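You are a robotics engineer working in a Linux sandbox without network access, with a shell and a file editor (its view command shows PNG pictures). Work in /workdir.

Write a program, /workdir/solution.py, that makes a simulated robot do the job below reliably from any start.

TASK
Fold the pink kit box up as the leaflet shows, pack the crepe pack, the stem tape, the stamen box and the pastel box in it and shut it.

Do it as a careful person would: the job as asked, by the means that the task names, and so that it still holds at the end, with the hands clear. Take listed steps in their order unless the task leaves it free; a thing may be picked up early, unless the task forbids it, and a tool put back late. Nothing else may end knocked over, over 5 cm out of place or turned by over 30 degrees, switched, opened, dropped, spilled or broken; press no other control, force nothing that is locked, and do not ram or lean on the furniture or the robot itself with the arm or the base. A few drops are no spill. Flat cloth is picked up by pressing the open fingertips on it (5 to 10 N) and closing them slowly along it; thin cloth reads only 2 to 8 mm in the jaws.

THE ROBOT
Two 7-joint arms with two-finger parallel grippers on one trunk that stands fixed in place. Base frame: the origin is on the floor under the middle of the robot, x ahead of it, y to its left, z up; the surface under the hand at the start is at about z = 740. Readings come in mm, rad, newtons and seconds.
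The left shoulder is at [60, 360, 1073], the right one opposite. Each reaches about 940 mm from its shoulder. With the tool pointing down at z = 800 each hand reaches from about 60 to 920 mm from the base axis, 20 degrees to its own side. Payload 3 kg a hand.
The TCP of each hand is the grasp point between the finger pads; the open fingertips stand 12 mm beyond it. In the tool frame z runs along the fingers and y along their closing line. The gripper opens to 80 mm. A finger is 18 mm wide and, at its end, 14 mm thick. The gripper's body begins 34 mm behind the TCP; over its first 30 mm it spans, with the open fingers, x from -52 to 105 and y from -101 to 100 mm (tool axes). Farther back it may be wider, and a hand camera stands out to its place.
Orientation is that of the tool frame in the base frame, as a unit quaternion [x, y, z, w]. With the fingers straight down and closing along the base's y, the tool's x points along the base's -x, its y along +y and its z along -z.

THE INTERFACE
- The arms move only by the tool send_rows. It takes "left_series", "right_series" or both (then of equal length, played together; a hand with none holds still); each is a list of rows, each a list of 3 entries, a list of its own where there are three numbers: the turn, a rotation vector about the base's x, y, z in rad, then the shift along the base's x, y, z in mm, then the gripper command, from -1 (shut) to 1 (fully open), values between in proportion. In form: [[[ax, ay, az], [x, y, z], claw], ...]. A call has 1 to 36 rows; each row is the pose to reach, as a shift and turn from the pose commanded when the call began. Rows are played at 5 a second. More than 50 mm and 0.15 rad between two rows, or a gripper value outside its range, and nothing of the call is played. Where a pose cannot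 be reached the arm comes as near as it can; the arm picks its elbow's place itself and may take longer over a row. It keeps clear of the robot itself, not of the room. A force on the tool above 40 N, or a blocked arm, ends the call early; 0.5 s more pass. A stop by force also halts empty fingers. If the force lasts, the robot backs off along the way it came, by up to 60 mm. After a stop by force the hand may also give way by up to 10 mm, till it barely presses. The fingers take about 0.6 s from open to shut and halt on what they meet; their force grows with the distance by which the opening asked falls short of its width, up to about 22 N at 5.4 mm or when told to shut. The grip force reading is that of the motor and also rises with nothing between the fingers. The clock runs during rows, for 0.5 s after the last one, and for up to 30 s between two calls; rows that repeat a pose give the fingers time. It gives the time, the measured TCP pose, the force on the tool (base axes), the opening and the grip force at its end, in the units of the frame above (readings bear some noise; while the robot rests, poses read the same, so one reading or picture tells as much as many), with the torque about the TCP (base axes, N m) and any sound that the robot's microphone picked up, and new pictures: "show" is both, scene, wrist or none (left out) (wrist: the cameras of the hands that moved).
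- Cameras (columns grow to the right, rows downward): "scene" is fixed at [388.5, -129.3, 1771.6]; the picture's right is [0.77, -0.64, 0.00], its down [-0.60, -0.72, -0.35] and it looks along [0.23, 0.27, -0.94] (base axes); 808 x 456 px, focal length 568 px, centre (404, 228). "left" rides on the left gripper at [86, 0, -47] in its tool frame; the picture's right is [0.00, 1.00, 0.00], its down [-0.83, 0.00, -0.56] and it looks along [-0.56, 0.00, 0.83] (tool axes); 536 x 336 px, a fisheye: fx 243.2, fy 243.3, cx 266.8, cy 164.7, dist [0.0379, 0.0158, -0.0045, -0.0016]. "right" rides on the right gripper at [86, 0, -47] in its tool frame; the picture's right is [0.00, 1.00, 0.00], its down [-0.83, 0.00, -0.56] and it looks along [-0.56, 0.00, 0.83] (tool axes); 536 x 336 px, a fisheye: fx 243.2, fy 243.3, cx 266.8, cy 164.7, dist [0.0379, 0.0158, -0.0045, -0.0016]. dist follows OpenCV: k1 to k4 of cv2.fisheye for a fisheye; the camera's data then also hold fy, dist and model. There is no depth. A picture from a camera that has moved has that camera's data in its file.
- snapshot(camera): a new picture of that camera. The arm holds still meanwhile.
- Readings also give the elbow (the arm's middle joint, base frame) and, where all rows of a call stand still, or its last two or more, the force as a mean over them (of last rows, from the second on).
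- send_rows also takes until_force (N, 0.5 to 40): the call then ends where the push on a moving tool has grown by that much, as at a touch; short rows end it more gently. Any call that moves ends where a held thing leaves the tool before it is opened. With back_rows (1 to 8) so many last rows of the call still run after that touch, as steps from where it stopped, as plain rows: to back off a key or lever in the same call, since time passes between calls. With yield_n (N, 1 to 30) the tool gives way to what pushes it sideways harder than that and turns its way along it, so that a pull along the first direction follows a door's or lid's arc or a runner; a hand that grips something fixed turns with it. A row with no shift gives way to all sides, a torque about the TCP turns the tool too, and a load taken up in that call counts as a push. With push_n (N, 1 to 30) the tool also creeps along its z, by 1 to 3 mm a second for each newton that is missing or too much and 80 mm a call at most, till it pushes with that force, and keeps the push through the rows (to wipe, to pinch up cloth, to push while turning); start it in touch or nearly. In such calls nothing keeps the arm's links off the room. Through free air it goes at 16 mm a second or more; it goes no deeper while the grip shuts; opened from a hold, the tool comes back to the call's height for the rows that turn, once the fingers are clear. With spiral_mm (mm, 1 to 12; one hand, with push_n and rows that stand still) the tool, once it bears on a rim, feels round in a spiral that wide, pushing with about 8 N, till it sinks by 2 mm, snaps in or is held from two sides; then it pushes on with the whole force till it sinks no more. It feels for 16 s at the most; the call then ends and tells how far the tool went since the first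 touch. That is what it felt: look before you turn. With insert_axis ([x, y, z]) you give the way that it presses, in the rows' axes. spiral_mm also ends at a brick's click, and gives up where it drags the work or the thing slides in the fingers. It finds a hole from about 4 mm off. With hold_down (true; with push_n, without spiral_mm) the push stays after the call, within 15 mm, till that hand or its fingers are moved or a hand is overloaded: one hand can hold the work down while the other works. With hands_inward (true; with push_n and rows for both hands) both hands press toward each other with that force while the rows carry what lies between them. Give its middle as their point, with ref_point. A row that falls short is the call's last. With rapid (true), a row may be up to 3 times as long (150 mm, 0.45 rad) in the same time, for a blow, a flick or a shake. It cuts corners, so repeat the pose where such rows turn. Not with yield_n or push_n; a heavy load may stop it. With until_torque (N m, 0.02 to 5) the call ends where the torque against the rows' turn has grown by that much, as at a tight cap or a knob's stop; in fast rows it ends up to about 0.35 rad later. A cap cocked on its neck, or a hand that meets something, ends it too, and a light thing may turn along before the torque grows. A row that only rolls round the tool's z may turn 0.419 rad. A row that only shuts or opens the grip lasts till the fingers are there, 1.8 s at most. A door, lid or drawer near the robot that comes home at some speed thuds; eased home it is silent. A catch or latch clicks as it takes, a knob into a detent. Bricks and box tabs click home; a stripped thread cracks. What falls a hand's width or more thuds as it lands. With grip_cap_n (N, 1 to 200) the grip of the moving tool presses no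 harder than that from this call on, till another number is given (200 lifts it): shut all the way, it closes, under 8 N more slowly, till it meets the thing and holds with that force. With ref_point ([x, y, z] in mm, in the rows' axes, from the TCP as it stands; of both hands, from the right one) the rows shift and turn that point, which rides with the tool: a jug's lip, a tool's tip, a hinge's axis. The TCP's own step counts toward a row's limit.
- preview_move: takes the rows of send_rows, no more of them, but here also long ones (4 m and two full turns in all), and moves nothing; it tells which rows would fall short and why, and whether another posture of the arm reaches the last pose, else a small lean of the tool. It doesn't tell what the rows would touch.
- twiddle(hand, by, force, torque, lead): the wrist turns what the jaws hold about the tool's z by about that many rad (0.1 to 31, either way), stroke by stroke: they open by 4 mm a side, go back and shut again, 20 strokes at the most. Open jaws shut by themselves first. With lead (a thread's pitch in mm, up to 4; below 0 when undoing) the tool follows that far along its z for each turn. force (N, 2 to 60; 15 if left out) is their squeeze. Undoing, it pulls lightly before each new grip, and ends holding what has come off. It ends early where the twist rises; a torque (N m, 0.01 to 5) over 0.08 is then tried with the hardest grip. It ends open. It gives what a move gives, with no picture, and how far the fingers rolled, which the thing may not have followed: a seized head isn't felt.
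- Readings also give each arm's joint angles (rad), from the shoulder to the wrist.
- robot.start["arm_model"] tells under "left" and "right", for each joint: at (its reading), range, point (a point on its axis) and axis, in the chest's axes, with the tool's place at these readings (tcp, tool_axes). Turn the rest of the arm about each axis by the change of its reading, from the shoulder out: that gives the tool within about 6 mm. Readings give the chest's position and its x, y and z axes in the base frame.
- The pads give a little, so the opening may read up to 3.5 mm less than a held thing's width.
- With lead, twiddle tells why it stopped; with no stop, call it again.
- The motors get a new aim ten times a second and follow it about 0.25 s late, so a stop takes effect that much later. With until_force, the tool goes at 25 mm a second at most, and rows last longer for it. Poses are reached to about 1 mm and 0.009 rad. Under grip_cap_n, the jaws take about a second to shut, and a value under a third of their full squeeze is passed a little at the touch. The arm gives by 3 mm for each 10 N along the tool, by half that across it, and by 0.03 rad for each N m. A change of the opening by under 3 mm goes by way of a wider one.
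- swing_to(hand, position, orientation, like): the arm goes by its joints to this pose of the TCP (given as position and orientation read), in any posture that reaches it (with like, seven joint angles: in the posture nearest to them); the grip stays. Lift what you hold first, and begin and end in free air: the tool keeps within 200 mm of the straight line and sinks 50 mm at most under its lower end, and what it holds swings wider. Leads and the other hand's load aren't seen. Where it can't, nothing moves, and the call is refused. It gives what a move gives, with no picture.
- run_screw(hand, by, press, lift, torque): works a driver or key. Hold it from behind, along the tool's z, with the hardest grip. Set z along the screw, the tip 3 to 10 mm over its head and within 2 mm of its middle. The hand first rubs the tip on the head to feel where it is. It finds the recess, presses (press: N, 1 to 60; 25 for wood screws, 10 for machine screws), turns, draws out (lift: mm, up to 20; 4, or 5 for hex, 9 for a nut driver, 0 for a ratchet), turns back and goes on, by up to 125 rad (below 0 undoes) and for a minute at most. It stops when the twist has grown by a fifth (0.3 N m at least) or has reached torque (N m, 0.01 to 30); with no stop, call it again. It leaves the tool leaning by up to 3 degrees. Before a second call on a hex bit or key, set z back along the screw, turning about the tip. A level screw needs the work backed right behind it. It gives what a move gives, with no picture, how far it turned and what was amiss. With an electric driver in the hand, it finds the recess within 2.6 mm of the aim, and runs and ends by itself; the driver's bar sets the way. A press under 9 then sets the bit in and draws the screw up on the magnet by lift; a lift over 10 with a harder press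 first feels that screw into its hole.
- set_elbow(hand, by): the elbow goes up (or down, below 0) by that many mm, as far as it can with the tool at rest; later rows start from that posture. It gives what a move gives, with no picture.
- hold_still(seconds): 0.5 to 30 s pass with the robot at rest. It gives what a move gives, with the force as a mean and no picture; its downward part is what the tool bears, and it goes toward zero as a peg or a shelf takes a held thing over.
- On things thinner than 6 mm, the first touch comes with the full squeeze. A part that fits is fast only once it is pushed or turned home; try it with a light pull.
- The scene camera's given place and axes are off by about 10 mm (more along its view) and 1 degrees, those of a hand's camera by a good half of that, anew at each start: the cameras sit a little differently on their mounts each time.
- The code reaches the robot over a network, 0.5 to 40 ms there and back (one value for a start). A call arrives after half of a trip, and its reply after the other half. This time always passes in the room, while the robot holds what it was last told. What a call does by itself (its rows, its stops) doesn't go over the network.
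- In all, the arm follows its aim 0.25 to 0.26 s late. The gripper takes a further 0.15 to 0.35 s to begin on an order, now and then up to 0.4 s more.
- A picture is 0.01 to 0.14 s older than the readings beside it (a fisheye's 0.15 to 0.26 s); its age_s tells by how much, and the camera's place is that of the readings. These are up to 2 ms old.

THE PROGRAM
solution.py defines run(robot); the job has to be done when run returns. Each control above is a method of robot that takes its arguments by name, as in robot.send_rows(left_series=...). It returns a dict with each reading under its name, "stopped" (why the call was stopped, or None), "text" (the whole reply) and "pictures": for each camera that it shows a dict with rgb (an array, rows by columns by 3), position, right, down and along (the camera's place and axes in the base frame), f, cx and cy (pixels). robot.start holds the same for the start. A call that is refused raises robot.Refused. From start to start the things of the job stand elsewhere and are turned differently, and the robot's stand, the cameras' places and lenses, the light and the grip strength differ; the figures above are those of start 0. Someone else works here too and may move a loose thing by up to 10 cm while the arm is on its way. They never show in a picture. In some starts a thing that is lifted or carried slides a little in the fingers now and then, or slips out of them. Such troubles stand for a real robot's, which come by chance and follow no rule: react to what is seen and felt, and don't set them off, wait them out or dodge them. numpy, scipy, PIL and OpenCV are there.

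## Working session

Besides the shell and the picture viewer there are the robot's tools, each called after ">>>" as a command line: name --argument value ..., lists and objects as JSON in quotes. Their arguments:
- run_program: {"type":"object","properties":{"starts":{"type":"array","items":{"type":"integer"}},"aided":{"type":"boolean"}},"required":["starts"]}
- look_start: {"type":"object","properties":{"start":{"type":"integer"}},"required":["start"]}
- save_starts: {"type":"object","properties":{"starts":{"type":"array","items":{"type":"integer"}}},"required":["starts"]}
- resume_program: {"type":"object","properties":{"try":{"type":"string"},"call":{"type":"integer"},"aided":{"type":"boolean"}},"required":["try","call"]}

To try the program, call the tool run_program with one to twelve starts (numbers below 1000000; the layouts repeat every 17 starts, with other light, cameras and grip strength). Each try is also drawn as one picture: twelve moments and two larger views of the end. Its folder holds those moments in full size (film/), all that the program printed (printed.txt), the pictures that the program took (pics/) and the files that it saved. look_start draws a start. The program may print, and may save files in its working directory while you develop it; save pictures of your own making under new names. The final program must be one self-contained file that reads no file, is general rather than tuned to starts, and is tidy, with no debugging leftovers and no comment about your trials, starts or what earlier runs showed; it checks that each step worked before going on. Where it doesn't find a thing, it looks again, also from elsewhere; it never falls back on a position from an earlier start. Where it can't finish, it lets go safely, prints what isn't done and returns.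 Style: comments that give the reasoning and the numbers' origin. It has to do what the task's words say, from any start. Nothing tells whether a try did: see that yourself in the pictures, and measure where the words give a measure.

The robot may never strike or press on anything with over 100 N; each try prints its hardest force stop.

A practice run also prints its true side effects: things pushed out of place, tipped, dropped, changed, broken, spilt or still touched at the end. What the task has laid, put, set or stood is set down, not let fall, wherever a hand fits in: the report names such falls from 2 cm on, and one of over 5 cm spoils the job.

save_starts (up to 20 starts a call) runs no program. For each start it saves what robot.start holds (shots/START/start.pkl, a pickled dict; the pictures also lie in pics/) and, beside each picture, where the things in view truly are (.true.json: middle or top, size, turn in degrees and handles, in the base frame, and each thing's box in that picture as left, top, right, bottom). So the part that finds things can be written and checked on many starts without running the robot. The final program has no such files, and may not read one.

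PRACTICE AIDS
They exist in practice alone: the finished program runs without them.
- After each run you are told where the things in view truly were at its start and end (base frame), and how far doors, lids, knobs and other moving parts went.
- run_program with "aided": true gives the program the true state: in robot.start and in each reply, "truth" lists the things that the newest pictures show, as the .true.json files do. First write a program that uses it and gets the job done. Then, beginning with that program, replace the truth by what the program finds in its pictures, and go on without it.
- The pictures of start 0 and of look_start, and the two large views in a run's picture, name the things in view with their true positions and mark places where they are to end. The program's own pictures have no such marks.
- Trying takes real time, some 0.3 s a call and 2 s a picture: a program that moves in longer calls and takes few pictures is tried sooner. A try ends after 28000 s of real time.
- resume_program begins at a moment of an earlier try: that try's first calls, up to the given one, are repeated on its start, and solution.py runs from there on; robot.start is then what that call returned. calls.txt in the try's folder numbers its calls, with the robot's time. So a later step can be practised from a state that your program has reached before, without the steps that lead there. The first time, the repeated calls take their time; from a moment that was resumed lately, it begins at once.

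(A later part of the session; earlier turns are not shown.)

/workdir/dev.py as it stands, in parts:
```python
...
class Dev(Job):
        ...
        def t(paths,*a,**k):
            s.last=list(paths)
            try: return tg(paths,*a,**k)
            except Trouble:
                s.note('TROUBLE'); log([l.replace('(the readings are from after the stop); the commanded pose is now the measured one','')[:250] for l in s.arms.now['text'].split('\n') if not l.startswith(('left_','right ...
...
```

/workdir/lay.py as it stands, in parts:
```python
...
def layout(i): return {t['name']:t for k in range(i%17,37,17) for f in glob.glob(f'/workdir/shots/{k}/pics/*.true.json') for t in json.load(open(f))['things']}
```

```bash
cd /workdir; cat m_job.py; cat dev.py
```

```text
SIDE_OF = {LEFT: 1, RIGHT: -1}
OTHER = {LEFT: RIGHT, RIGHT: LEFT}


class Flap:
    def __init__(self, crease, out, width, gap=50, camera_in=False, roll=0, folded=False):
        self.folded = folded
        self.crease, self.out, self.width, self.gap, self.camera_in, self.roll = crease, out, width, gap, camera_in, roll


INNER = Flap((0, -136), -90, 52, 36, True, 7)
FRONT = Flap((0, -81.5), -90, 52.5, 50, True, folded=True)
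WINGS = {LEFT: Flap((87, 225), 0, 43, 36), RIGHT: Flap((-87, 225), 180, 43, 36)}
TUCK = Flap((0, 286), 90, 43)
LID = Flap((0, 81.5), 90, 206, folded=True)
STOP = Flap((0, -81.5), -90, 0)


class Job:
    def __init__(self, robot):
        self.arms = Arms(robot)
        self.box = None

    def note(self, *a):
        pass

    def at(self, point, axes, gap, ref=TIP):
        return self.box.pose(point, axes, gap, ref)

    def felt(self, hand):
        return self.arms.force(hand) @ self.box.axes

    # ---- the blank's place

    def stroke(self, shift, spin):
        """Both hands press on the flat blank and slide and turn it about the middle of its floor."""
        def pads(t, height):
            middle = self.box.world((0, 15, 0))[:2] + shift * t
            frame = Frame(*middle, 5 + spin * (t - 0.5))
            return {hand: frame.pose((0, 118 * side, height), down(100 * side, 15), 40)
                    for hand, side in SIDE_OF.items()}
        arms = self.arms
        arms.travel(pads(0, 12), height=40)
        arms.together(pads(0, 1.5), step=2, rest=1)
        try:
            arms.together({hand: [pads(t, 1.5)[hand] for t in np.linspace(0.2, 1, 5)] for hand in HANDS}, step=8, rest=1)
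        except Trouble:
            pass
        self.note("stroke", shift, spin)
        arms.rise(*HANDS, height=120)

    def slide_blank(self, x, y, yaw, slack):
        for _ in range(16):
            self.look()
            spin = 0 if yaw is None else wrap(yaw - self.box.yaw)
            shift = vec(x, y) - self.box.world((0, 69, 0))[:2]
            if abs(spin) < 4 and np.linalg.norm(shift) < slack:
                return
            spin = np.clip(spin / 0.75, -40, 40)
            shift = shift / 0.75 + self.box.axes[:2, 0] * 54 * np.radians(spin)
            self.stroke(shift * min(1, 110 / np.linalg.norm(shift)), spin)
        raise Trouble("the blank does not slide to its place")

    # ---- creases

    def hold(self, hand, pose):
        arms = self.arms
        arms.travel({hand: pose.shifted((0, 0, 10))})
        arms.move(hand, pose.shifted((0, 0, -5)), step=2, rest=3)
        wrong = arms.force(hand) - vec(0, 0, 22)
        arms.move(hand, arms.aim[hand].shifted(np.clip(wrong / vec(4, 4, 2.7), -6, 6)), step=2, rest=3)
        self.note("hold")

    def flank(self, flap, reach, height, lean=0, swivel=0, roll=0, finger=0):
        """The pose with the flanks of both fingertips toward a flap."""
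        frame = Frame(*self.box.world((*flap.crease, 0))[:2], self.box.yaw + flap.out)
        aside = finger * (flap.gap / 2 + 12)
        pose = frame.pose((reach, aside, height), down(swivel, lean, roll), flap.gap, (-8.5, -aside, 12))
        return Pose(pose.place, pose.axes @ rz(180 * flap.camera_in), pose.gap)

    def push_on(self, hand, flap):
        return self.felt(hand) @ rz(flap.out)

    def get_under(self, hand, flap):
        """Lifts a flap that lies flat by its cut edge."""
        arms, width = self.arms, flap.width
        roll = np.degrees(6.5 / (flap.gap + 24))
        arms.travel({hand: self.flank(flap, width + 5, 9, swivel=4, finger=1)})
        low = 3.0 if flap.folded else 1.3
        arms.move(hand, self.flank(flap, width + 5, low + 1.5, swivel=4, finger=1), step=1.5, rest=3)
        self.note("down")
        low -= np.clip(arms.measured(hand).place[2] - arms.aim[hand].place[2], -1.5, 1.5)
        arms.move(hand, self.flank(flap, width + 3.5, low, swivel=4, finger=1), step=0.7, rest=1)
        self.note("down")
        reach = width - 3.5
        for _ in range(4):
            arms.move(hand, self.flank(flap, reach, low, swivel=4, finger=1), step=0.7, rest=3)
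            force = self.push_on(hand, flap)
            push = force[0] - 0.4 * force[2]
            self.note("push")
            if push > 6:
                break
            reach -= (9.5 - push) / 3
        arms.move(hand, self.flank(flap, reach - 0.5, low + 6.5, swivel=4, roll=roll, finger=1), step=1.5, rest=1)
        self.note("up")
        arms.move(hand, self.flank(flap, reach - 0.5, low, swivel=-4, roll=roll, finger=-1), step=3)
        return reach

    def pry(self, hand, flap, angle=50):
        arms, width = self.arms, flap.width
        reach = self.get_under(hand, flap)
        arms.move(hand, [self.flank(flap, (reach + 2) * cos(a), width * sin(a) - 7, swivel=-4 * (a < 25), finger=-1)
                     for a in np.linspace(15, angle, 6)], step=3, rest=3)
        self.note("top")
        push = self.push_on(hand, flap)[0]
        arms.move(hand, self.flank(flap, width + 8, width * sin(angle) - 4), step=8)
        return push > 1.2

    def overfold(self, hand, flap, angle, dwell, lean):
        """Bends a raised flap far past the upright and keeps it there, so that it springs back to it."""
        arms, width, radius = self.arms, flap.width, flap.width - 10
        way = [(width + 6, 7, 0), (width - 3, 7, 0)]
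        way += [(width * cos(a) + 1.5, width * sin(a) - 10, lean * (a - 30) / 60) for a in (40, 60)]
        way += [(radius * cos(a) + 1.5 * sin(a), 1.5 + radius * sin(a) - 1.5 * cos(a) + flap.roll * a / 180, lean * min(1, (a - 30) / 60))
                for a in np.linspace(75, angle, 8)]
        path = [self.flank(flap, *point) for point in way]
        arms.travel({hand: path[0]})
        arms.move(hand, path, step=6, rest=3)
        self.note("over")
        arms.wait(dwell)
        arms.move(hand, path[:4:-1] + [self.flank(flap, width + 6, radius + 5, lean)], step=8, rest=2)
        self.note("free")

    def pinch(self, poses):
        """Comes down over standing panels with open fingers and shuts them on the card."""
        arms = self.arms
        arms.travel({hand: pose.raised(70) for hand, pose in poses.items()})
        arms.together(poses, step=10)
        arms.together({hand: pose.opened(0) for hand, pose in poses.items()}, rest=3)
        self.note("pinch")

    def let_go(self, gaps):
        arms = self.arms
        arms.together({hand: arms.aim[hand].opened(gap) for hand, gap in gaps.items()}, rest=1)
        arms.rise(*gaps)

    def fold_ear(self, hand, end, angle=147):
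        arms, side = self.arms, SIDE_OF[hand]

        def grip(a, gap=0):
            along, wall = vec(-side * sin(a), end * cos(a), 0), ry(4 * side)
            return self.at(vec(side * 91.5, end * 78.2, 0) + wall @ (41 * along + vec(0, 0, 35)),
                           wall @ down(bearing(-along), 8), gap)
        self.pinch({hand: grip(-6, 44), OTHER[hand]: self.at((-side * 91.5, -end * 55, 33), down(end * 90, -10), 40)})
        arms.move(hand, [grip(a) for a in np.linspace(0, angle, 11)], step=14, rest=3)
        self.note("ear")
        arms.wait(8)
        arms.move(hand, [grip(a) for a in np.linspace(angle, 90, 5)], step=14, rest=3)
        self.note("back", 100*vec(*arms.now[hand + "_wrist_torque"]))
        self.let_go({LEFT: 40, RIGHT: 40})
        self.note("ear free")

    def roll_front(self):
        arms = self.arms

        def straddle(inward, height, roll, gap):
            return self.at((0, -81.5 + inward, height), rx(roll) @ down(0, -8), gap, (0, gap / 2, 12))
        arms.travel({LEFT: straddle(-55, 26, 20, 80)}, height=100)
        arms.move(LEFT, [straddle(-30, 28, 20, 80), straddle(-15, 36, 25, 80), straddle(-1, 40, 32, 80)], step=5, rest=3)
        self.note("upright")
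        arms.wait(10)
        arms.move(LEFT, straddle(-1, 40, 32, 60), rest=2)
        arms.move(LEFT, straddle(-1, 40, 32, 50), rest=2)
        arms.move(LEFT, straddle(-1, 40, 32, 42), rest=3)
        self.note("narrow")
        arms.move(LEFT, [straddle(-1, z, r, 42) for z, r in ((38, 18), (36, 9), (33, 0), (25, 0))], step=4, rest=1)
        self.note("press")
        for gap, z in ((36, 19), (30, 14), (26, 12)):
            arms.move(LEFT, straddle(-1, z, 0, gap), step=2, rest=3)
            self.note("close")
        arms.move(LEFT, straddle(-1, 12, 0, 24).opened(0), step=2, rest=3)
        self.note("close")
        for z, roll in ((13, 0), (15, 0), (15,-6),(13,6),(15,-6),(13,6),(15,-6),(13,6),(15,0)):
            gap = arms.now["left_opening"]
            arms.move(LEFT, straddle(-1, z, roll, gap).opened(0), step=4, rest=3)
            self.note("rock", z, roll, arms.now["left_finger_force"])

    def carry_box(self, *stops):
        """The left hand takes the right wall and slides the box over the table."""
        arms = self.arms
        grips = [frame.pose((91.5, 10, 28), down(90), 40) for frame in (self.box, *stops)]
        self.pinch({LEFT: grips[0]})
        arms.move(LEFT, [grip.opened(0).shifted((0, 0, 1)) for grip in grips[1:]], step=8, rest=2)
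        self.note("carried")
        self.let_go({LEFT: 40})
        self.box = stops[-1]

    def on_lid(self, angle, radius, lean=27):
        if angle <= 90:
            return self.flank(LID, (radius + 51) * cos(angle) + 1.5 * sin(angle), 1.5 + (radius + 51) * sin(angle) - 1.5 * cos(angle), lean)
        return self.flank(LID, radius * cos(angle) + 1.5 * sin(angle), 52.5 + radius * sin(angle) - 1.5 * cos(angle), lean)

    def shut_lid(self):
        arms = self.arms
        self.hold(RIGHT, self.at((0, -79, 54), down(-90, 40), 80, (8.5, 0, 12)))

        def swing(a, gap=0):
            return self.at(vec(0, 81.5, 1.5) + rx(a) @ vec(86, 150 + 2 * (a > 0), 27), rx(a) @ down(90, 22), gap)
        self.pinch({LEFT: swing(0, 76)})
        for a in (20, 45, 70):
            arms.move(LEFT, [swing(a - 12), swing(a)], step=8, rest=3)
            self.note("swing", a)
        arms.wait(10)
        arms.move(LEFT, [swing(55), swing(40)], step=8, rest=3)
        arms.move(LEFT, swing(40, 76), rest=1)
        arms.move(LEFT, swing(40, 76).shifted(-35 * swing(40).axes[:, 2]))
        self.note("rest")
        arms.travel({LEFT: self.flank(LID, 222, 62, 27)}, height=190)
        for a in (25, 40, 55, 65):
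            arms.move(LEFT, self.flank(LID, 204 * cos(a) - 20 * sin(27), 204 * sin(a) - 20 * cos(27), 27), step=7, rest=3)
            self.note("lift", a)
        for a, r in ((78, 125), (90, 120)):
            arms.move(LEFT, self.on_lid(a, r), step=8, rest=3)
            self.note("push", a)
        arms.move(LEFT, [self.astride(LEFT, 100, 120, -4), self.astride(LEFT, 110, 116), self.astride(LEFT, 122, 116)], step=8, rest=3)
        self.note("astride")
        for a, reach in ((122, 100), (122, 85), (130, 85), (140, 85), (152, 85), (152, 105)):
            arms.move(LEFT, self.astride(LEFT, a, reach), step=4, rest=3)
            self.note("wings", a, reach)
        arms.move(LEFT, [self.astride(LEFT, 152, 105, -4), self.on_lid(152, 90)], step=8, rest=3)
        self.note("mid")
        arms.move(RIGHT, [self.flank(STOP, -8, 74, 40), self.flank(STOP, 10, 74, 40)], step=4, rest=2)
        arms.move(LEFT, self.on_lid(160, 88), step=4, rest=3)
        self.note("ready")
        self.snap("right")
        for r in (5, -3, -9):
            arms.move(RIGHT, self.flank(STOP, r, 74, 40), step=4, rest=3)
            self.note("tuck")
        for a in (163, 166, 169):
            arms.move(LEFT, self.on_lid(a, 90), step=2, rest=3)
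            self.note("in")
        self.snap("right")
        arms.move(RIGHT, self.flank(STOP, 50, 80, 40), step=8)
        for a, r in ((175, 90), (180, 90)):
            arms.move(LEFT, self.on_lid(a, r), step=2, rest=3)
            self.note("push", a)
        arms.wait(15)
        for a, r in ((177, 90), (170, 90), (150, 90), (120, 90)):
            arms.move(LEFT, self.on_lid(a, r), step=4, rest=3)
            self.note("ease", a)
        for _ in range(3):
            arms.wait(20); self.snap("left", "right")
            self.note("later")

    def astride(self, hand, angle, reach, depth=28):
        """One fingertip on the lid, the other `depth` below it and `reach` from its middle."""
        side = SIDE_OF[hand]
        on_lid, on_wing = (vec(0, 81.5, 52.5) + rx(angle) @ vec(side * x, 110, d) for x, d in ((50, -4), (reach, depth)))
        gap = np.linalg.norm(on_wing - on_lid)
        y = (on_wing - on_lid) / gap
        x = np.cross(y, -vec(0, sin(35), cos(35)))
        x /= np.linalg.norm(x)
        return self.at((on_lid + on_wing) / 2, np.c_[x, y, np.cross(x, y)], gap)

LOG=open('log.txt','w')
def log(*a):
    print(*[str(np.round(x,1).tolist()).replace(' ','') if isinstance(x,(np.ndarray,float)) else x for x in a],file=LOG,flush=True)
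class Dev(Job):
    quiet=()
    def __init__(s,robot):
        super().__init__(robot); s.TT={}; s.last=HANDS
        tg=s.arms.together
        def t(paths,*a,**k):
            s.last=list(paths)
            try: return tg(paths,*a,**k)
            except Trouble:
                s.note('TROUBLE'); log([l.replace('(the readings are from after the stop); the commanded pose is now the measured one','')[:250] for l in s.arms.now['text'].split('\n') if not l.startswith(('left_','right_','time','chest','left joints','right joints','truth','stops so'))],*[np.array(s.arms.now[h+'_joint angles']) for h in HANDS]); raise
        s.arms.together=t
        s.truth(); s.box=s.true_box()
    def truth(s,r=None):
        s.TT.update({t['name'].replace('pink kit box ',''):t for t in (r or s.arms.now).get('truth',[])}); return s.TT
    def true_box(s):
        b=s.TT['pink kit box']; return Frame(*b['centre'][:2],b['yaw'])
    def snap(s,*cams):
        for c in cams: s.arms.now={**s.arms.now,**s.arms.robot.snapshot(camera=c)}; s.truth()
    def look(s,*a,**k):
        s.truth(); s.box=s.true_box()
    def state(s):
        T=s.truth(); b=T['pink kit box']
        return ' '.join(str(int(v)) for v in [*b['centre'],b['yaw'],b.get('tilt',0)])+'|'+' '.join(''.join(w[0] for w in n.split())+'=%.0f'%t['now'] for n,t in sorted(T.items()) if abs(t.get('now',0))>.9)
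    def note(s,*a):
        if a[0] in s.quiet: return
        st=s.state(); h,p=st.split('|'); old=getattr(s,'old',[]); s.old=p.split()
        log(*a,*[x for h_ in s.last for x in (h_[0].upper(),s.box.local(s.arms.point(h_)),'F',s.felt(h_),'g%.0f'%s.arms.now[h_+'_opening'])],h,'|',*[w for w in p.split() if w not in old],*[w.split('=')[0]+'=0' for w in old if w.split('=')[0]+'=' not in p],*[l[:150] for l in s.arms.now['text'].split('\n') if not l.startswith(('left','right','time','chest','truth','stop'))])
def guarded(f):
    def run(robot):
        import traceback
        try: f(robot)
        except Exception: log(traceback.format_exc()[-420:])
    return run
```

```bash
cd /workdir; cat e_lid.py; cat e_shut.py; cat vt.py; cat lay.py
```

```text
@guarded
def run(robot):
    j=Dev(robot); a=j.arms; j.quiet=('push','pinch','down','hold','up','lift','swing','top','carried')
    a.travel({RIGHT:ROOM.pose((420,0,90),down(270),60)})
    j.carry_box(Frame(640,200,95)); j.snap('left'); j.look()
    for h,s in SIDE_OF.items():
        a.travel({h:j.flank(WINGS[h],50,80),OTHER[h]:j.at((-52*s,220,80),down(90+90*s,5),80)}); j.snap('left','right'); j.look()
        j.hold(OTHER[h],j.at((-52*s,220,3),down(90+90*s,5),80))
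        j.pry(h,WINGS[h]); j.overfold(h,WINGS[h],100 if s>0 else 158,15,20)
    a.rise(*HANDS)
    a.travel({RIGHT:ROOM.pose((420,-100,90),down(270),60)}); j.look()
    j.carry_box(Frame(540,230,55),Frame(470,170,10)); j.snap('left'); j.look()
    a.travel({LEFT:j.flank(TUCK,50,80),RIGHT:j.at((0,165,80),down(-90,10),80)}); j.snap('left','right'); j.look()
    j.hold(RIGHT,j.at((0,165,3),down(-90,10),80))
    j.pry(LEFT,TUCK); j.overfold(LEFT,TUCK,138,15,20); a.rise(*HANDS); j.snap('left','right','scene'); j.look()
    j.quiet=('pinch','down','hold','up','lift','swing')
    j.shut_lid(); j.snap('left','right','scene')
@guarded
def run(robot):
    j=Dev(robot); a=j.arms; j.quiet=('swing','pinch','down','hold','up','lift')
    j.shut_lid(); j.snap('left','right','scene')
import pickle,time,sys
from PIL import Image
exec(open('/workdir/m_motion.py').read()+open('/workdir/m_vision.py').read())
def blank(x,y,yaw,**k): return {**{n:0. for n in PANELS},**{k:0. for h in HANDS for k in MOUNT[h]},'x':x,'y':y,'yaw':yaw}
def mkviews(V):
    tb={}
    for h,c in V: tb.setdefault(h,table_chroma(c['rgb']))
    return [View(h,c,tb[h]) for h,c in V]
def overlay(v,s,sc=2):
    im=cv2.resize(v.picture['rgb'],None,fx=sc,fy=sc,interpolation=cv2.INTER_CUBIC); pl=folded(s)
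    for o in np.split(v.pixels(s,pl,v.faces(s,pl)),ENDS): cv2.polylines(im,[np.round(((o+.5)*sc-.5)*8).astype(np.int32)],True,(255,255,0),1,cv2.LINE_AA,3)
    for p in v.edges(s,3)[1]: cv2.circle(im,tuple(np.round(((p+.5)*sc-.5)).astype(int).tolist()),1,(0,0,255),-1)
    return im
def grid(ims,c,f='/workdir/v/a.png'):
    ims=list(ims)+[ims[0]*0]*(-len(ims)%c); Image.fromarray(np.vstack([np.hstack(ims[i:i+c]) for i in range(0,len(ims),c)])).save(f)
CAL={'x':30,'y':30,'yaw':10,**{k:d for h in HANDS for k,d in zip(MOUNT[h],(6,6,12,.7,.7,.7))}}
def show(s,keys): return ' '.join('%.2f'%s[k] for k in keys)
import json,glob,numpy as np
def layout(i): return {t['name']:t for k in range(i%17,37,17) for f in glob.glob(f'/workdir/shots/{k}/pics/*.true.json') for t in json.load(open(f))['things']}
```

View /workdir/start0/pics/000_scene.png

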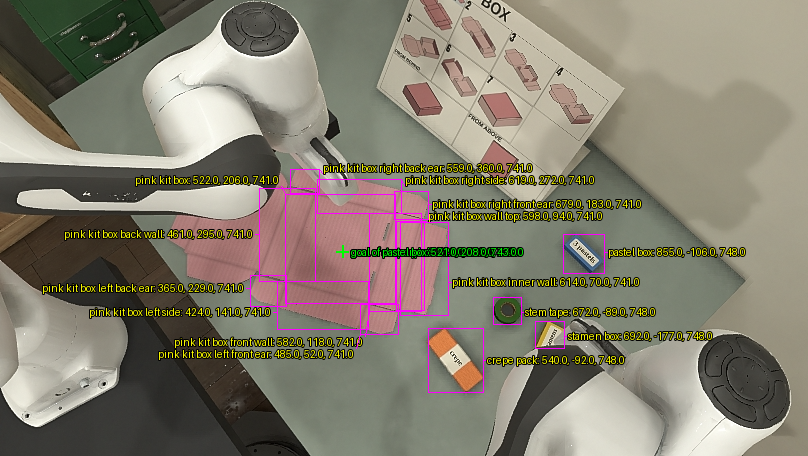

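```bash
cd /workdir; ls runs; ls runs/035_start2 runs/035_start2/pics | head -80; cat mont.py; ls shots/1 shots/1/pics; python -c "
from lay import *
for i in range(17):
    L=layout(i)
    print(i,[ (n.split()[1 if n.startswith('stem') else 0],[int(v) for v in L[n]['centre'][:2]],int(L[n]['yaw'])) for n in ('pink kit box','crepe pack','stem tape','stamen box','pastel box')], [ (n,[int(v) for v in t.get('centre',t.get('top'))[:2]],int(t.get('yaw',0))) for n,t in L.items() if not n.startswith(('pink','crepe','stem','stamen','pastel'))])
"
```

```text
002_start12
003_start12
004_start1
005_start1
006_start1
007_start1
008_start1
009_start10
010_start10
011_start10
012_start10
013_start10
014_start1
015_start2
016_start2
017_start2
018_start2
019_start2
020_start2
021_start2
022_start2
023_start2
024_start2
025_start2
026_start2
027_start2
028_start2
029_start2
030_start2
031_start2
032_start2
033_start2
034_start2
035_start2
037_start1
037_start19
037_start25
037_start31
038_start1
038_start25
runs/035_start2:
calls.txt
film
film.png
log.txt
pics
printed.txt
solution.py

runs/035_start2/pics:
211_left.json
211_left.png
219_left.json
219_left.png
221_left.json
221_left.png
222_right.json
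222_right.png
242_left.json
242_left.png
243_right.json
243_right.png
269_left.json
269_left.png
271_left.json
271_left.png
272_right.json
272_right.png
291_left.json
291_left.png
292_right.json
292_right.png
293_scene.json
293_scene.png
326_right.json
326_right.png
333_right.json
333_right.png
344_left.json
344_left.png
345_right.json
345_right.png
348_left.json
348_left.png
349_right.json
349_right.png
351_left.json
351_left.png
352_right.json
352_right.png
353_left.json
353_left.png
354_right.json
354_right.png
355_scene.json
355_scene.png
import sys
from PIL import Image
# usage: mont.py out cols scale rot files...
out,cols,sc,rot=sys.argv[1],int(sys.argv[2]),float(sys.argv[3]),int(sys.argv[4])
ims=[Image.open(f).convert('RGB').rotate(rot,expand=True) for f in sys.argv[5:]]
ims=[m.resize((int(m.width*sc),int(m.height*sc)),Image.LANCZOS) for m in ims]
w=max(m.width for m in ims);h=max(m.height for m in ims)
W=Image.new('RGB',(w*cols,h*((len(ims)+cols-1)//cols)))
for i,m in enumerate(ims): W.paste(m,(w*(i%cols),h*(i//cols)))
W.save(out)
shots/1:
pics
start.pkl

shots/1/pics:
000_left.json
000_left.png
000_left.true.json
000_right.json
000_right.png
000_right.true.json
000_scene.json
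000_scene.png
000_scene.true.json
0 [('pink', [522, 206], 34), ('crepe', [540, -92], -94), ('tape', [672, -89], 32), ('stamen', [692, -177], 21), ('pastel', [855, -106], -90)] []
1 [('pink', [512, 208], 108), ('crepe', [611, 34], 13), ('tape', [722, -107], 178), ('stamen', [781, 42], 78), ('pastel', [564, -74], 124)] [('box leaflet', [889, 348], -86)]
2 [('pink', [605, 191], 32), ('crepe', [509, -184], 84), ('tape', [750, -181], 102), ('stamen', [574, -74], 16), ('pastel', [734, -47], 77)] []
3 [('pink', [687, 181], 6), ('crepe', [700, -131], -78), ('tape', [498, -167], 178), ('stamen', [808, -77], -85), ('pastel', [575, -84], -96)] []
4 [('pink', [597, 272], 55), ('crepe', [772, -125], 99), ('tape', [620, -99], 132), ('stamen', [503, -174], -55), ('pastel', [557, 11], 134)] [('box leaflet', [894, 310], -90)]
5 [('pink', [624, 191], 9), ('crepe', [627, -161], -179), ('tape', [781, -48], 124), ('stamen', [673, -61], 94), ('pastel', [518, -107], -112)] []
6 [('pink', [660, 286], 8), ('crepe', [773, 14], -178), ('tape', [570, -10], 61), ('stamen', [502, 103], -13), ('pastel', [677, -151], 74)] []
7 [('pink', [538, 250], -26), ('crepe', [643, -19], 135), ('tape', [724, 88], -109), ('stamen', [667, -120], 9), ('pastel', [518, -100], 89)] []
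8 [('pink', [544, 175], -27), ('crepe', [517, -103], -61), ('tape', [838, -74], -56), ('stamen', [632, -122], -158), ('pastel', [729, -62], 132)] []
9 [('pink', [468, 125], -23), ('crepe', [519, -144], -132), ('tape', [649, -61], -41), ('stamen', [482, -302], 75), ('pastel', [561, -292], 125)] []
10 [('pink', [544, 242], 15), ('crepe', [454, -173], 82), ('tape', [639, -7], 92), ('stamen', [697, -186], -143), ('pastel', [818, -116], 144)] []
11 [('pink', [562, 185], 69), ('crepe', [660, -63], -17), ('tape', [834, -37], -63), ('stamen', [780, -144], 155), ('pastel', [584, -219], -167)] []
12 [('pink', [561, 248], -22), ('crepe', [508, -46], 114), ('tape', [532, -204], -115), ('stamen', [643, -151], 165), ('pastel', [616, -34], -134)] []
13 [('pink', [627, 278], 9), ('crepe', [595, -22], 2), ('tape', [701, -58], 96), ('stamen', [525, -120], 41), ('pastel', [526, -219], -19)] []
14 [('pink', [541, 114], 28), ('crepe', [500, -160], -76), ('tape', [763, -128], -102), ('stamen', [755, -261], -89), ('pastel', [663, -347], 112)] []
15 [('pink', [586, 206], -8), ('crepe', [646, -106], 146), ('tape', [779, 18], -113), ('stamen', [701, -259], -170), ('pastel', [540, -174], 106)] []
16 [('pink', [613, 96], -29), ('crepe', [535, -169], 14), ('tape', [574, -302], -145), ('stamen', [686, -213], 40), ('pastel', [813, -357], -34)] []
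```

```bash
cd /workdir; cat e.py; echo ----; tail -22 runs/037_start1/solution.py; for f in c2 c3 c5; do echo "-- $f"; cat $f.py; done; ls runs/037_start1 runs/037_start1/pics; echo; cat kin.py
```

```text
@guarded
def run(robot):
    import pickle
    j=Dev(robot); a=j.arms; V=[]
    park={LEFT:ROOM.pose((430,600,230),down(180),80),RIGHT:ROOM.pose((450,-250,230),down(180),80)}
    a.travel(park)
    for h,cams in ((LEFT,(200,110,20)),(RIGHT,(180,270,360))):
        for ht,ys in ((230,(69,69,69)),(110,(-90,69,230))):
          for c,y in zip(cams,ys):
            p=j.box.world((0,y,0))[:2]+50*vec(cos(c),sin(c))-SHOULDER[h]; p=SHOULDER[h]+p*min(1,700/np.linalg.norm(p)); p[0]=min(p[0],620)
            try: a.travel({h:ROOM.pose((*p,ht),down(c,-15),80)})
            except Trouble: pass
            a.wait(0.5)
            r=robot.snapshot(camera=h); V.append((h,r['pictures'][h]))
        a.travel({h:park[h]})
    pickle.dump((V,j.TT),open('cal.pkl','wb'))
----
def guarded(f):
    def run(robot):
        import traceback
        try: f(robot)
        except Exception: log(traceback.format_exc()[-420:])
    return run
@guarded
def run(robot):
    import pickle
    j=Dev(robot); a=j.arms; V=[]
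    park={LEFT:ROOM.pose((430,600,230),down(180),80),RIGHT:ROOM.pose((450,-250,230),down(180),80)}
    a.travel(park)
    for h,cams in ((LEFT,(200,110,20)),(RIGHT,(180,270,360))):
        for ht,ys in ((230,(69,69,69)),(110,(-90,69,230))):
          for c,y in zip(cams,ys):
            p=j.box.world((0,y,0))[:2]+50*vec(cos(c),sin(c))-SHOULDER[h]; p=SHOULDER[h]+p*min(1,700/np.linalg.norm(p)); p[0]=min(p[0],620)
            try: a.travel({h:ROOM.pose((*p,ht),down(c,-15),80)})
            except Trouble: pass
            a.wait(0.5)
            r=robot.snapshot(camera=h); V.append((h,r['pictures'][h],r[h+'_position'],r[h+'_orientation']))
        a.travel({h:park[h]})
    pickle.dump((V,j.TT),open('cal.pkl','wb'))
-- c2
import pickle,json,numpy as np,cv2,glob
from camlib import *
def chroma(rgb):
    l=np.log(cv2.GaussianBlur(rgb.astype(np.float32),(0,0),0.8)+8); return l[...,0]-l[...,1],l[...,2]-l[...,1],l[...,1]
for r in ('038_start1','038_start25'):
    V,T=pickle.load(open(f'runs/{r}/cal.pkl','rb'))
    o=[]
    for h,c in V:
        a,b,g=chroma(c['rgb']); ok=g>4.2; t=np.percentile(a[ok],15); m=ok&(abs(a-t)<.04); o.append((np.median(a[m]),np.median(b[m])))
    print(np.round(np.array(o,float).T,3).tolist())
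o=[]
for f in sorted(glob.glob('runs/0[123]*_start2/pics/*left.png'))[::3]:
    a,b,g=chroma(load(f)['rgb']); ok=g>4.2; t=np.percentile(a[ok],8); m=ok&(abs(a-t)<.04); o.append((np.median(a[m]),np.median(b[m])))
print(np.round(np.array(o,float).T,2).tolist())
# chroma histogram
H=np.zeros((600,700,3)); N=np.zeros((600,700))
ims=[load(f)['rgb'] for f in glob.glob('shots/*/pics/000_right.png')+glob.glob('runs/0[23]*_start2/pics/*t.png')]
for im in ims:
    a,b,g=chroma(im); ok=g>4.2; t=np.percentile(a[ok],8); m=ok&(abs(a-t)<.04)
    if t>0.05: continue
    a=a-np.median(a[m]); b=b-np.median(b[m]); k=g>3.4
    x=np.clip((a[k]+1.1)*300,0,699).astype(int); y=np.clip((0.9-b[k])*300,0,599).astype(int)
    np.add.at(H,(y,x),im[k]); np.add.at(N,(y,x),1)
im=(H/np.maximum(N,1)[...,None]*(N>2)[...,None]).astype(np.uint8); d=np.repeat(np.clip(np.log1p(N)*35,0,255).astype(np.uint8)[...,None],3,2)
for m in (im,d):
  for v in np.arange(-1,1.3,.2):
    x=int((v+1.1)*300); y=int((.9-v)*300); cv2.line(m,(x,0),(x,599),(70,70,70)); cv2.line(m,(0,y),(699,y),(70,70,70)); cv2.putText(m,'%.1f'%v,(x,595),0,.35,(255,255,255)); cv2.putText(m,'%.1f'%v,(0,y),0,.35,(255,255,255))
Image.fromarray(np.hstack([im,d])).save('v/a.png')
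-- c3
from vt import *
tops=[]
for r in ('038_start1','038_start25'):
    V,T=pickle.load(open(f'runs/{r}/cal.pkl','rb')); views=mkviews(V); b=T['pink kit box']
    t=time.time()
    s=max((climb(lambda s:agreement(views[:1],s),blank(520+69*sin(a),250-69*cos(a),a),{'x':40,'y':40,'yaw':15},3) for a in range(0,360,45)),key=lambda s:agreement(views,s))
    print(b['centre'],b['yaw'],show(s,PLACE),time.time()-t); t=time.time()
    for sub in (views[:3]+views[6:9],views[3:6]+views[9:],views):
        f,d=fit(sub,s,CAL,(20,10,5,3)); print(show(f,CAL),'%.1fs'%(time.time()-t)); t=time.time()
    print(show(d,CAL))
    pickle.dump(f,open(f'v/{r}.pkl','wb'))
    X,Y=np.meshgrid(np.arange(-160,160.1,.4),np.arange(345,-205,-.4)); P=frame_of(f).world(np.c_[X.ravel(),Y.ravel(),X.ravel()*0+3])
    st=[]
    for v in views[3:6]+views[9:]:
        uv=v.project(f,P).reshape(*X.shape,2).astype(np.float32); im=cv2.remap(v.picture['rgb'],uv,None,cv2.INTER_CUBIC).astype(float); im[(uv[...,1]>235)|(im.sum(2)<30)]=np.nan; st.append(im)
    im=np.nan_to_num(np.nanmean(st,0)).astype(np.uint8)
    for p in PANELS.values():
        for q in p.points: cv2.circle(im,(int(round((q[0]+160)/.4)),int(round((345-q[1])/.4))),0,(0,0,255),-1)
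    tops.append(im)
grid(tops,2)
-- c5
from vt import *
for r in ('038_start1','038_start25'):
    V,T=pickle.load(open(f'runs/{r}/cal.pkl','rb')); views=mkviews(V); s=pickle.load(open(f'v/{r}.pkl','rb'))
    import json,glob; T={t['name'].replace('pink kit box ',''):t for i in range(int(r[9:])%17,37,17) for f in glob.glob(f'shots/{i}/pics/*.true.json') for t in json.load(open(f))['things']}
    P={n.replace('lid wing','wing').replace('lid flap','flap'):t for n,t in T.items()}
    c=lambda n:np.array(P[n]['centre'][:2])
    print(sorted(P))
    for h,sub in ((LEFT,views[:6]),(RIGHT,views[6:])):
        f,d=fit(sub,s,CAL,(5,3)); print(show(f,list(PLACE)+MOUNT[h]))
        print('   single',[show(fit([v],f,{'x':9,'y':9,'yaw':3},(5,3))[0],PLACE) for v in sub])
runs/037_start1:
calls.txt
film
film.png
log.txt
pics
printed.txt
solution.py

runs/037_start1/pics:
000_left.json
000_left.png
000_right.json
000_right.png
000_scene.json
000_scene.png
005_left.json
005_left.png

import pickle,numpy as np
from scipy.spatial.transform import Rotation as Rot
from scipy.optimize import least_squares
A=np.array
M=pickle.load(open('/workdir/shots/1/start.pkl','rb'))['arm_model']
def rod(a,t):
    K=A([[0,-a[2],a[1]],[a[2],0,-a[0]],[-a[1],a[0],0]]); return np.eye(3)+np.sin(t)*K+(1-np.cos(t))*K@K
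def rx(d): return rod([1,0,0],np.radians(d))
def ry(d): return rod([0,1,0],np.radians(d))
def rz(d): return rod([0,0,1],np.radians(d))
def down(c): return rz(c)@np.diag([1.,-1,-1])
def fk(h,q):
    m=M[h]; R=np.eye(3); t=A([0,0,1073.]); P=[];X=[]
    for i in range(7):
        p=A(m['point'][i]); a=A(m['axis'][i]); P.append(R@p+t); X.append(R@a)
        r=rod(a/np.linalg.norm(a),q[i]-m['at'][i]); t=t+R@(p-r@p); R=R@r
    return R@A(m['tcp'])+t,R@A(m['tool_axes']).T,A(P),A(X)
def ik(h,p,R,j3=0):
    m=M[h]; lo,hi=A(m['range']).T
    sh=A(m['point'][0]); az=np.arctan2(p[1]-sh[1],p[0]-sh[0])
    sg=1 if h=='left' else -1; j7=(sg*(np.arctan2(R[1,0],R[0,0])-az)+.785)%(2*np.pi)-np.pi-.785
    q=A([-sg*az,.6,j3,2,0,.55,j7])
    for i in range(60):
        a,b,P,X=fk(h,q); e=np.r_[p-a,200*Rot.from_matrix(R@b.T).as_rotvec()]
        if np.linalg.norm(e)<.05: break
        J=np.r_[np.cross(X,a-P).T,200*X.T]; J[:,2]=0
        d=np.linalg.solve(J.T@J+30*np.eye(7),J.T@e); q=np.clip(q+d*min(1,.2/abs(d).max()),lo+.03,hi-.03)
    return q,np.linalg.norm(e)
def caps(h,q):
    p,R,P,X=fk(h,q); x,y,z=R.T
    sg=1 if h=='left' else -1; f=-sg*X[4]; s=-sg*X[5]   # forearm direction, side of the forearm plate
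    u=-X[2]
    return {'upper':(P[1]+u*100,P[1]+u*260,60),'elbow':(P[3]-60*X[3],P[3]+60*X[3],60),
      'fore':(P[4]-310*f,P[4]-210*f,58),'plate':(P[4]-200*f+70*s,P[4]-40*f+85*s,30),'wrist':(P[4]-5*s,P[4]+80*s,50),
      'j7':(p-z*255,p-z*120,46),'link6':(P[4],p-z*210,45),'hand':(p-z*62-75*y,p-z*62+75*y,29),'box':(p-z*90-30*x-15*y,p-z*90-30*x+15*y,35),'cam':(p-z*55+85*x,p-z*80+50*x,25),'fing':(p-45*y,p+45*y,12)}
def segd(a,b,c,d):
    t=np.linspace(0,1,15)[:,None]; P=a+(b-a)*t; v=d-c
    k=np.clip((P-c)@v/(v@v),0,1)[:,None]; return np.linalg.norm(P-c-k*v,axis=1).min()
def clear(ql,qr):
    L=caps('left',ql);Rr=caps('right',qr)
    return min((round(segd(*a[:2],*b[:2])-a[2]-b[2]),n,m) for n,a in L.items() for m,b in Rr.items())
def W(box,p,R,ref=(0,0,12)):
    B=rz(box[2]); R=B@R; return A([*box[:2],740.])+B@A(p,float)-R@A(ref,float),R
def pair(box,l,r):
    ql,el=ik('left',*W(box,*l)); qr,er=ik('right',*W(box,*r))
    return round(el),round(er),clear(ql,qr)
```

```bash
cd /workdir; cp m_job.py m_job_v2.py; cut -c1-170 runs/024_start2/log.txt | tail -22; echo; cut -c1-150 runs/035_start2/log.txt | tail -42; tail -3 runs/035_start2/calls.txt | cut -c1-200; cat runs/035_start2/pics/211_left.json | cut -c1-600; cat camlib.py | head -20
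```

```text
press L [-0.7,-62.0,27.0] F [-0.1,-0.3,4.7] g42 522 247 741 96 0 | fw=91 iw=30 lbe=87 lfe=93 ls=91 rbe=83 rfe=93 rs=91 wt=99
close L [-0.5,-64.6,20.2] F [-0.4,1.0,3.4] g36 522 247 741 96 0 | fw=90 iw=42 lfe=92 rfe=91
close L [-0.5,-68.7,15.7] F [0.3,-0.5,2.9] g31 523 248 741 96 0 | iw=51 lbe=86 lfe=90 rfe=90
close L [0.1,-68.9,14.1] F [1.3,0.3,5.5] g41 528 249 741 96 0 | iw=43 wt=98
close L [0.0,-71.7,13.1] F [0.1,-0.1,3.4] g24 522 248 741 97 0 | fw=89 iw=63 wt=96
rock 13 0 24.1 L [0.0,-71.8,13.1] F [0.1,-0.4,2.9] g24 522 248 741 97 0 | iw=64
rock 15 0 24.2 L [0.4,-71.4,14.7] F [-0.2,-0.6,1.8] g24 522 248 742 97 1 | iw=65 wt=95
rock 15 -6 24.0 L [-0.1,-71.3,15.6] F [1.0,-1.8,5.7] g24 522 248 742 97 1 | fw=90 iw=72 ls=89 rs=89 wt=89
rock 13 6 24.1 L [0.3,-71.7,16.0] F [0.6,2.0,5.3] g11 516 248 743 96 1 | bw=-4 iw=107 ls=88 l=3 rbe=82 rs=88 wt=70
rock 15 -6 23.9 L [0.1,-77.3,15.1] F [0.4,1.1,4.2] g10 520 248 741 96 0 | iw=106 wt=74 bw=0 l=0
rock 13 6 24.0 L [-0.4,-78.5,14.7] F [0.6,2.3,2.8] g10 522 248 744 96 2 | bw=-5 l=3
rock 15 -6 24.2 L [0.0,-78.4,15.6] F [0.4,-1.0,2.8] g10 521 248 742 96 1 | iw=99 ls=89 rs=89 wt=82 bw=0 l=0 heard: click, click
rock 13 6 24.4 L [-0.9,-78.8,13.8] F [0.1,3.4,2.8] g10 523 248 744 96 2 | bw=-5 l=3
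rock 15 0 24.2 L [-0.6,-79.0,14.7] F [0.0,-0.1,-0.5] g9 523 248 742 96 0 | iw=96 wt=84 bw=0 l=0
end L [0.4,-78.6,78.8] F [0.4,-0.6,-1.0] g40 523 248 742 96 0 | iw=95

over L [92.0,224.4,32.2] F [3.6,0.3,1.1] g36 640 200 742 95 0 | fw=90 iw=95 lbe=86 llw=1 ls=89 rbe=82 rfe=90 rlw=97 rs=90 wt=84
free L [143.9,224.8,37.1] F [0.1,0.2,-0.3] g36 640 200 742 95 0 | rlw=57
over R [-64.5,224.7,13.2] F [-1.7,-0.3,2.8] g36 640 202 742 95 0 | llw=156
free R [-143.8,225.8,35.1] F [-0.3,0.3,-0.1] g36 640 202 742 95 0 | iw=94 llw=94
over L [0.6,270.4,23.5] F [0.2,3.0,0.8] g50 471 171 742 10 0 | lf=137 wt=85
free L [0.6,342.2,36.4] F [0.3,-0.0,-0.1] g50 471 171 742 10 0 | lf=81
rest L [85.7,169.8,154.4] F [0.2,0.7,0.1] g76 470 171 742 10 0 | bw=25 iw=84 lbe=87 ls=90 l=1 rbe=84
push 78 L [0.1,126.9,170.8] F [-0.1,0.8,-0.2] g50 470 171 743 10 1 | bw=70 lbe=88 l=10 rbe=88
push 90 L [0.4,89.9,169.8] F [-0.2,0.5,-0.1] g50 470 171 743 10 1 | bw=83 lbe=89 rbe=89
astride L [83.4,13.4,141.0] F [-0.2,1.2,0.1] g74 471 171 744 10 2 | bw=90 lbe=90 l=30 rbe=90
wings 122 100 L [75.9,13.1,140.6] F [1.7,0.8,0.4] g60 471 171 743 10 1 | l=31 rlw=72
wings 122 85 L [69.6,13.9,141.6] F [4.6,1.3,0.4] g48 470 171 743 10 1 | l=33 rlw=100
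wings 130 85 L [69.1,1.2,130.7] F [4.0,1.2,0.6] g48 470 171 743 10 1 | l=41 rlw=99
wings 140 85 L [69.9,-10.5,116.3] F [2.4,1.4,0.1] g47 470 171 743 10 1 | l=48 rlw=94
wings 152 85 L [69.1,-21.4,95.6] F [2.6,1.7,0.6] g47 470 171 743 10 1 | l=60 rlw=95
wings 152 105 L [78.2,-21.1,95.5] F [0.1,0.1,0.7] g64 470 171 742 10 0 | rlw=88
mid L [0.3,9.7,93.6] F [0.7,0.5,1.3] g50 470 171 742 10 0 | l=61
ready L [0.3,6.3,81.6] F [0.0,-0.7,2.4] g51 472 169 741 11 0 | l=70
tuck R [0.3,-92.6,68.4] F [0.1,0.0,-0.0] g50 472 169 741 11 0 | wt=95
tuck R [0.8,-85.1,68.2] F [0.1,-0.7,-0.4] g50 472 169 742 11 0 | lf=88
tuck R [-0.2,-79.5,69.2] F [0.2,-1.2,-0.4] g50 472 169 741 11 0 | lf=97
in L [0.7,3.9,78.5] F [-0.2,2.9,4.1] g50 473 168 741 11 0 | l=73 lf=100
in L [0.7,2.8,74.5] F [-0.6,2.6,5.4] g50 473 168 741 11 0 | l=76
in L [1.1,2.0,71.4] F [-1.6,4.5,7.7] g50 473 168 741 11 0 | l=79
push 175 L [0.6,-1.2,59.7] F [-0.2,1.1,2.3] g51 473 166 741 11 0 | l=88 lf=92
push 180 L [0.8,-0.9,54.9] F [-1.8,-0.2,12.5] g51 473 166 741 11 0 | l=93 lf=87
ease 177 L [0.9,-0.5,56.0] F [-0.0,-0.1,-0.1] g50 473 166 742 11 0 |
ease 170 L [1.2,0.5,66.4] F [-0.0,-0.1,0.1] g50 473 166 742 11 0 |
ease 150 L [0.9,10.3,95.6] F [0.1,0.0,0.0] g50 473 166 742 11 0 |
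ease 120 L [0.7,45.1,128.3] F [0.1,0.1,-0.1] g50 473 166 742 11 0 |
later L [0.7,45.1,128.3] F [0.0,-0.0,-0.0] g50 473 166 742 11 0 | taken
later L [0.7,45.1,128.3] F [0.0,0.0,-0.0] g50 473 166 742 11 0 | taken
later L [0.7,45.1,128.3] F [0.0,-0.0,0.0] g50 473 166 742 11 0 | taken
295 821.4 s snapshot
296 821.5 s snapshot
297 821.5 s snapshot
{"position": [591.8, 332.3, 888.7], "right": [0.9945, 0.1047, 0.0015], "down": [0.0932, -0.8911, 0.4442], "along": [0.0478, -0.4416, -0.8959], "f": 243.2, "cx": 266.8, "cy": 164.7, "fy": 243.3, "dist": [0.0379, 0.0158, -0.0045, -0.0016], "model": "fisheye", "age_s": 0.258}
import json, numpy as np, cv2
from PIL import Image
def load(p):
    c=json.load(open(p.replace('.png','.json'))); c['rgb']=np.array(Image.open(p).convert('RGB')); return c
def project(c,P):
    P=np.asarray(P,float); d=P-np.array(c['position'])
    x,y,z=d@np.array(c['right']),d@np.array(c['down']),d@np.array(c['along'])
    if c.get('model')=='fisheye':
        r=np.hypot(x,y)+1e-9; t=np.arctan2(r,z); k=c['dist']
        td=t*(1+k[0]*t**2+k[1]*t**4+k[2]*t**6+k[3]*t**8)
        return np.stack([c['cx']+c['f']*td*x/r,c['cy']+c['fy']*td*y/r],-1)
    return np.stack([c['cx']+c['f']*x/z,c['cy']+c['f']*y/z],-1)
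def rect(c,cx,cy,yaw,xs,ys,z):
    X,Y=np.meshgrid(xs,ys); a=np.radians(yaw)
    P=np.stack([cx+X*np.cos(a)-Y*np.sin(a),cy+X*np.sin(a)+Y*np.cos(a),X*0+z],-1)
    uv=project(c,P).astype(np.float32)
    return cv2.remap(c['rgb'],uv[...,0],uv[...,1],cv2.INTER_CUBIC)
```

```bash
cd /workdir; python mont.py v/a.png 2 1 0 runs/035_start2/pics/291_left.png runs/035_start2/pics/292_right.png shots/11/pics/000_right.png shots/6/pics/000_right.png
```

```text
(no output)
```

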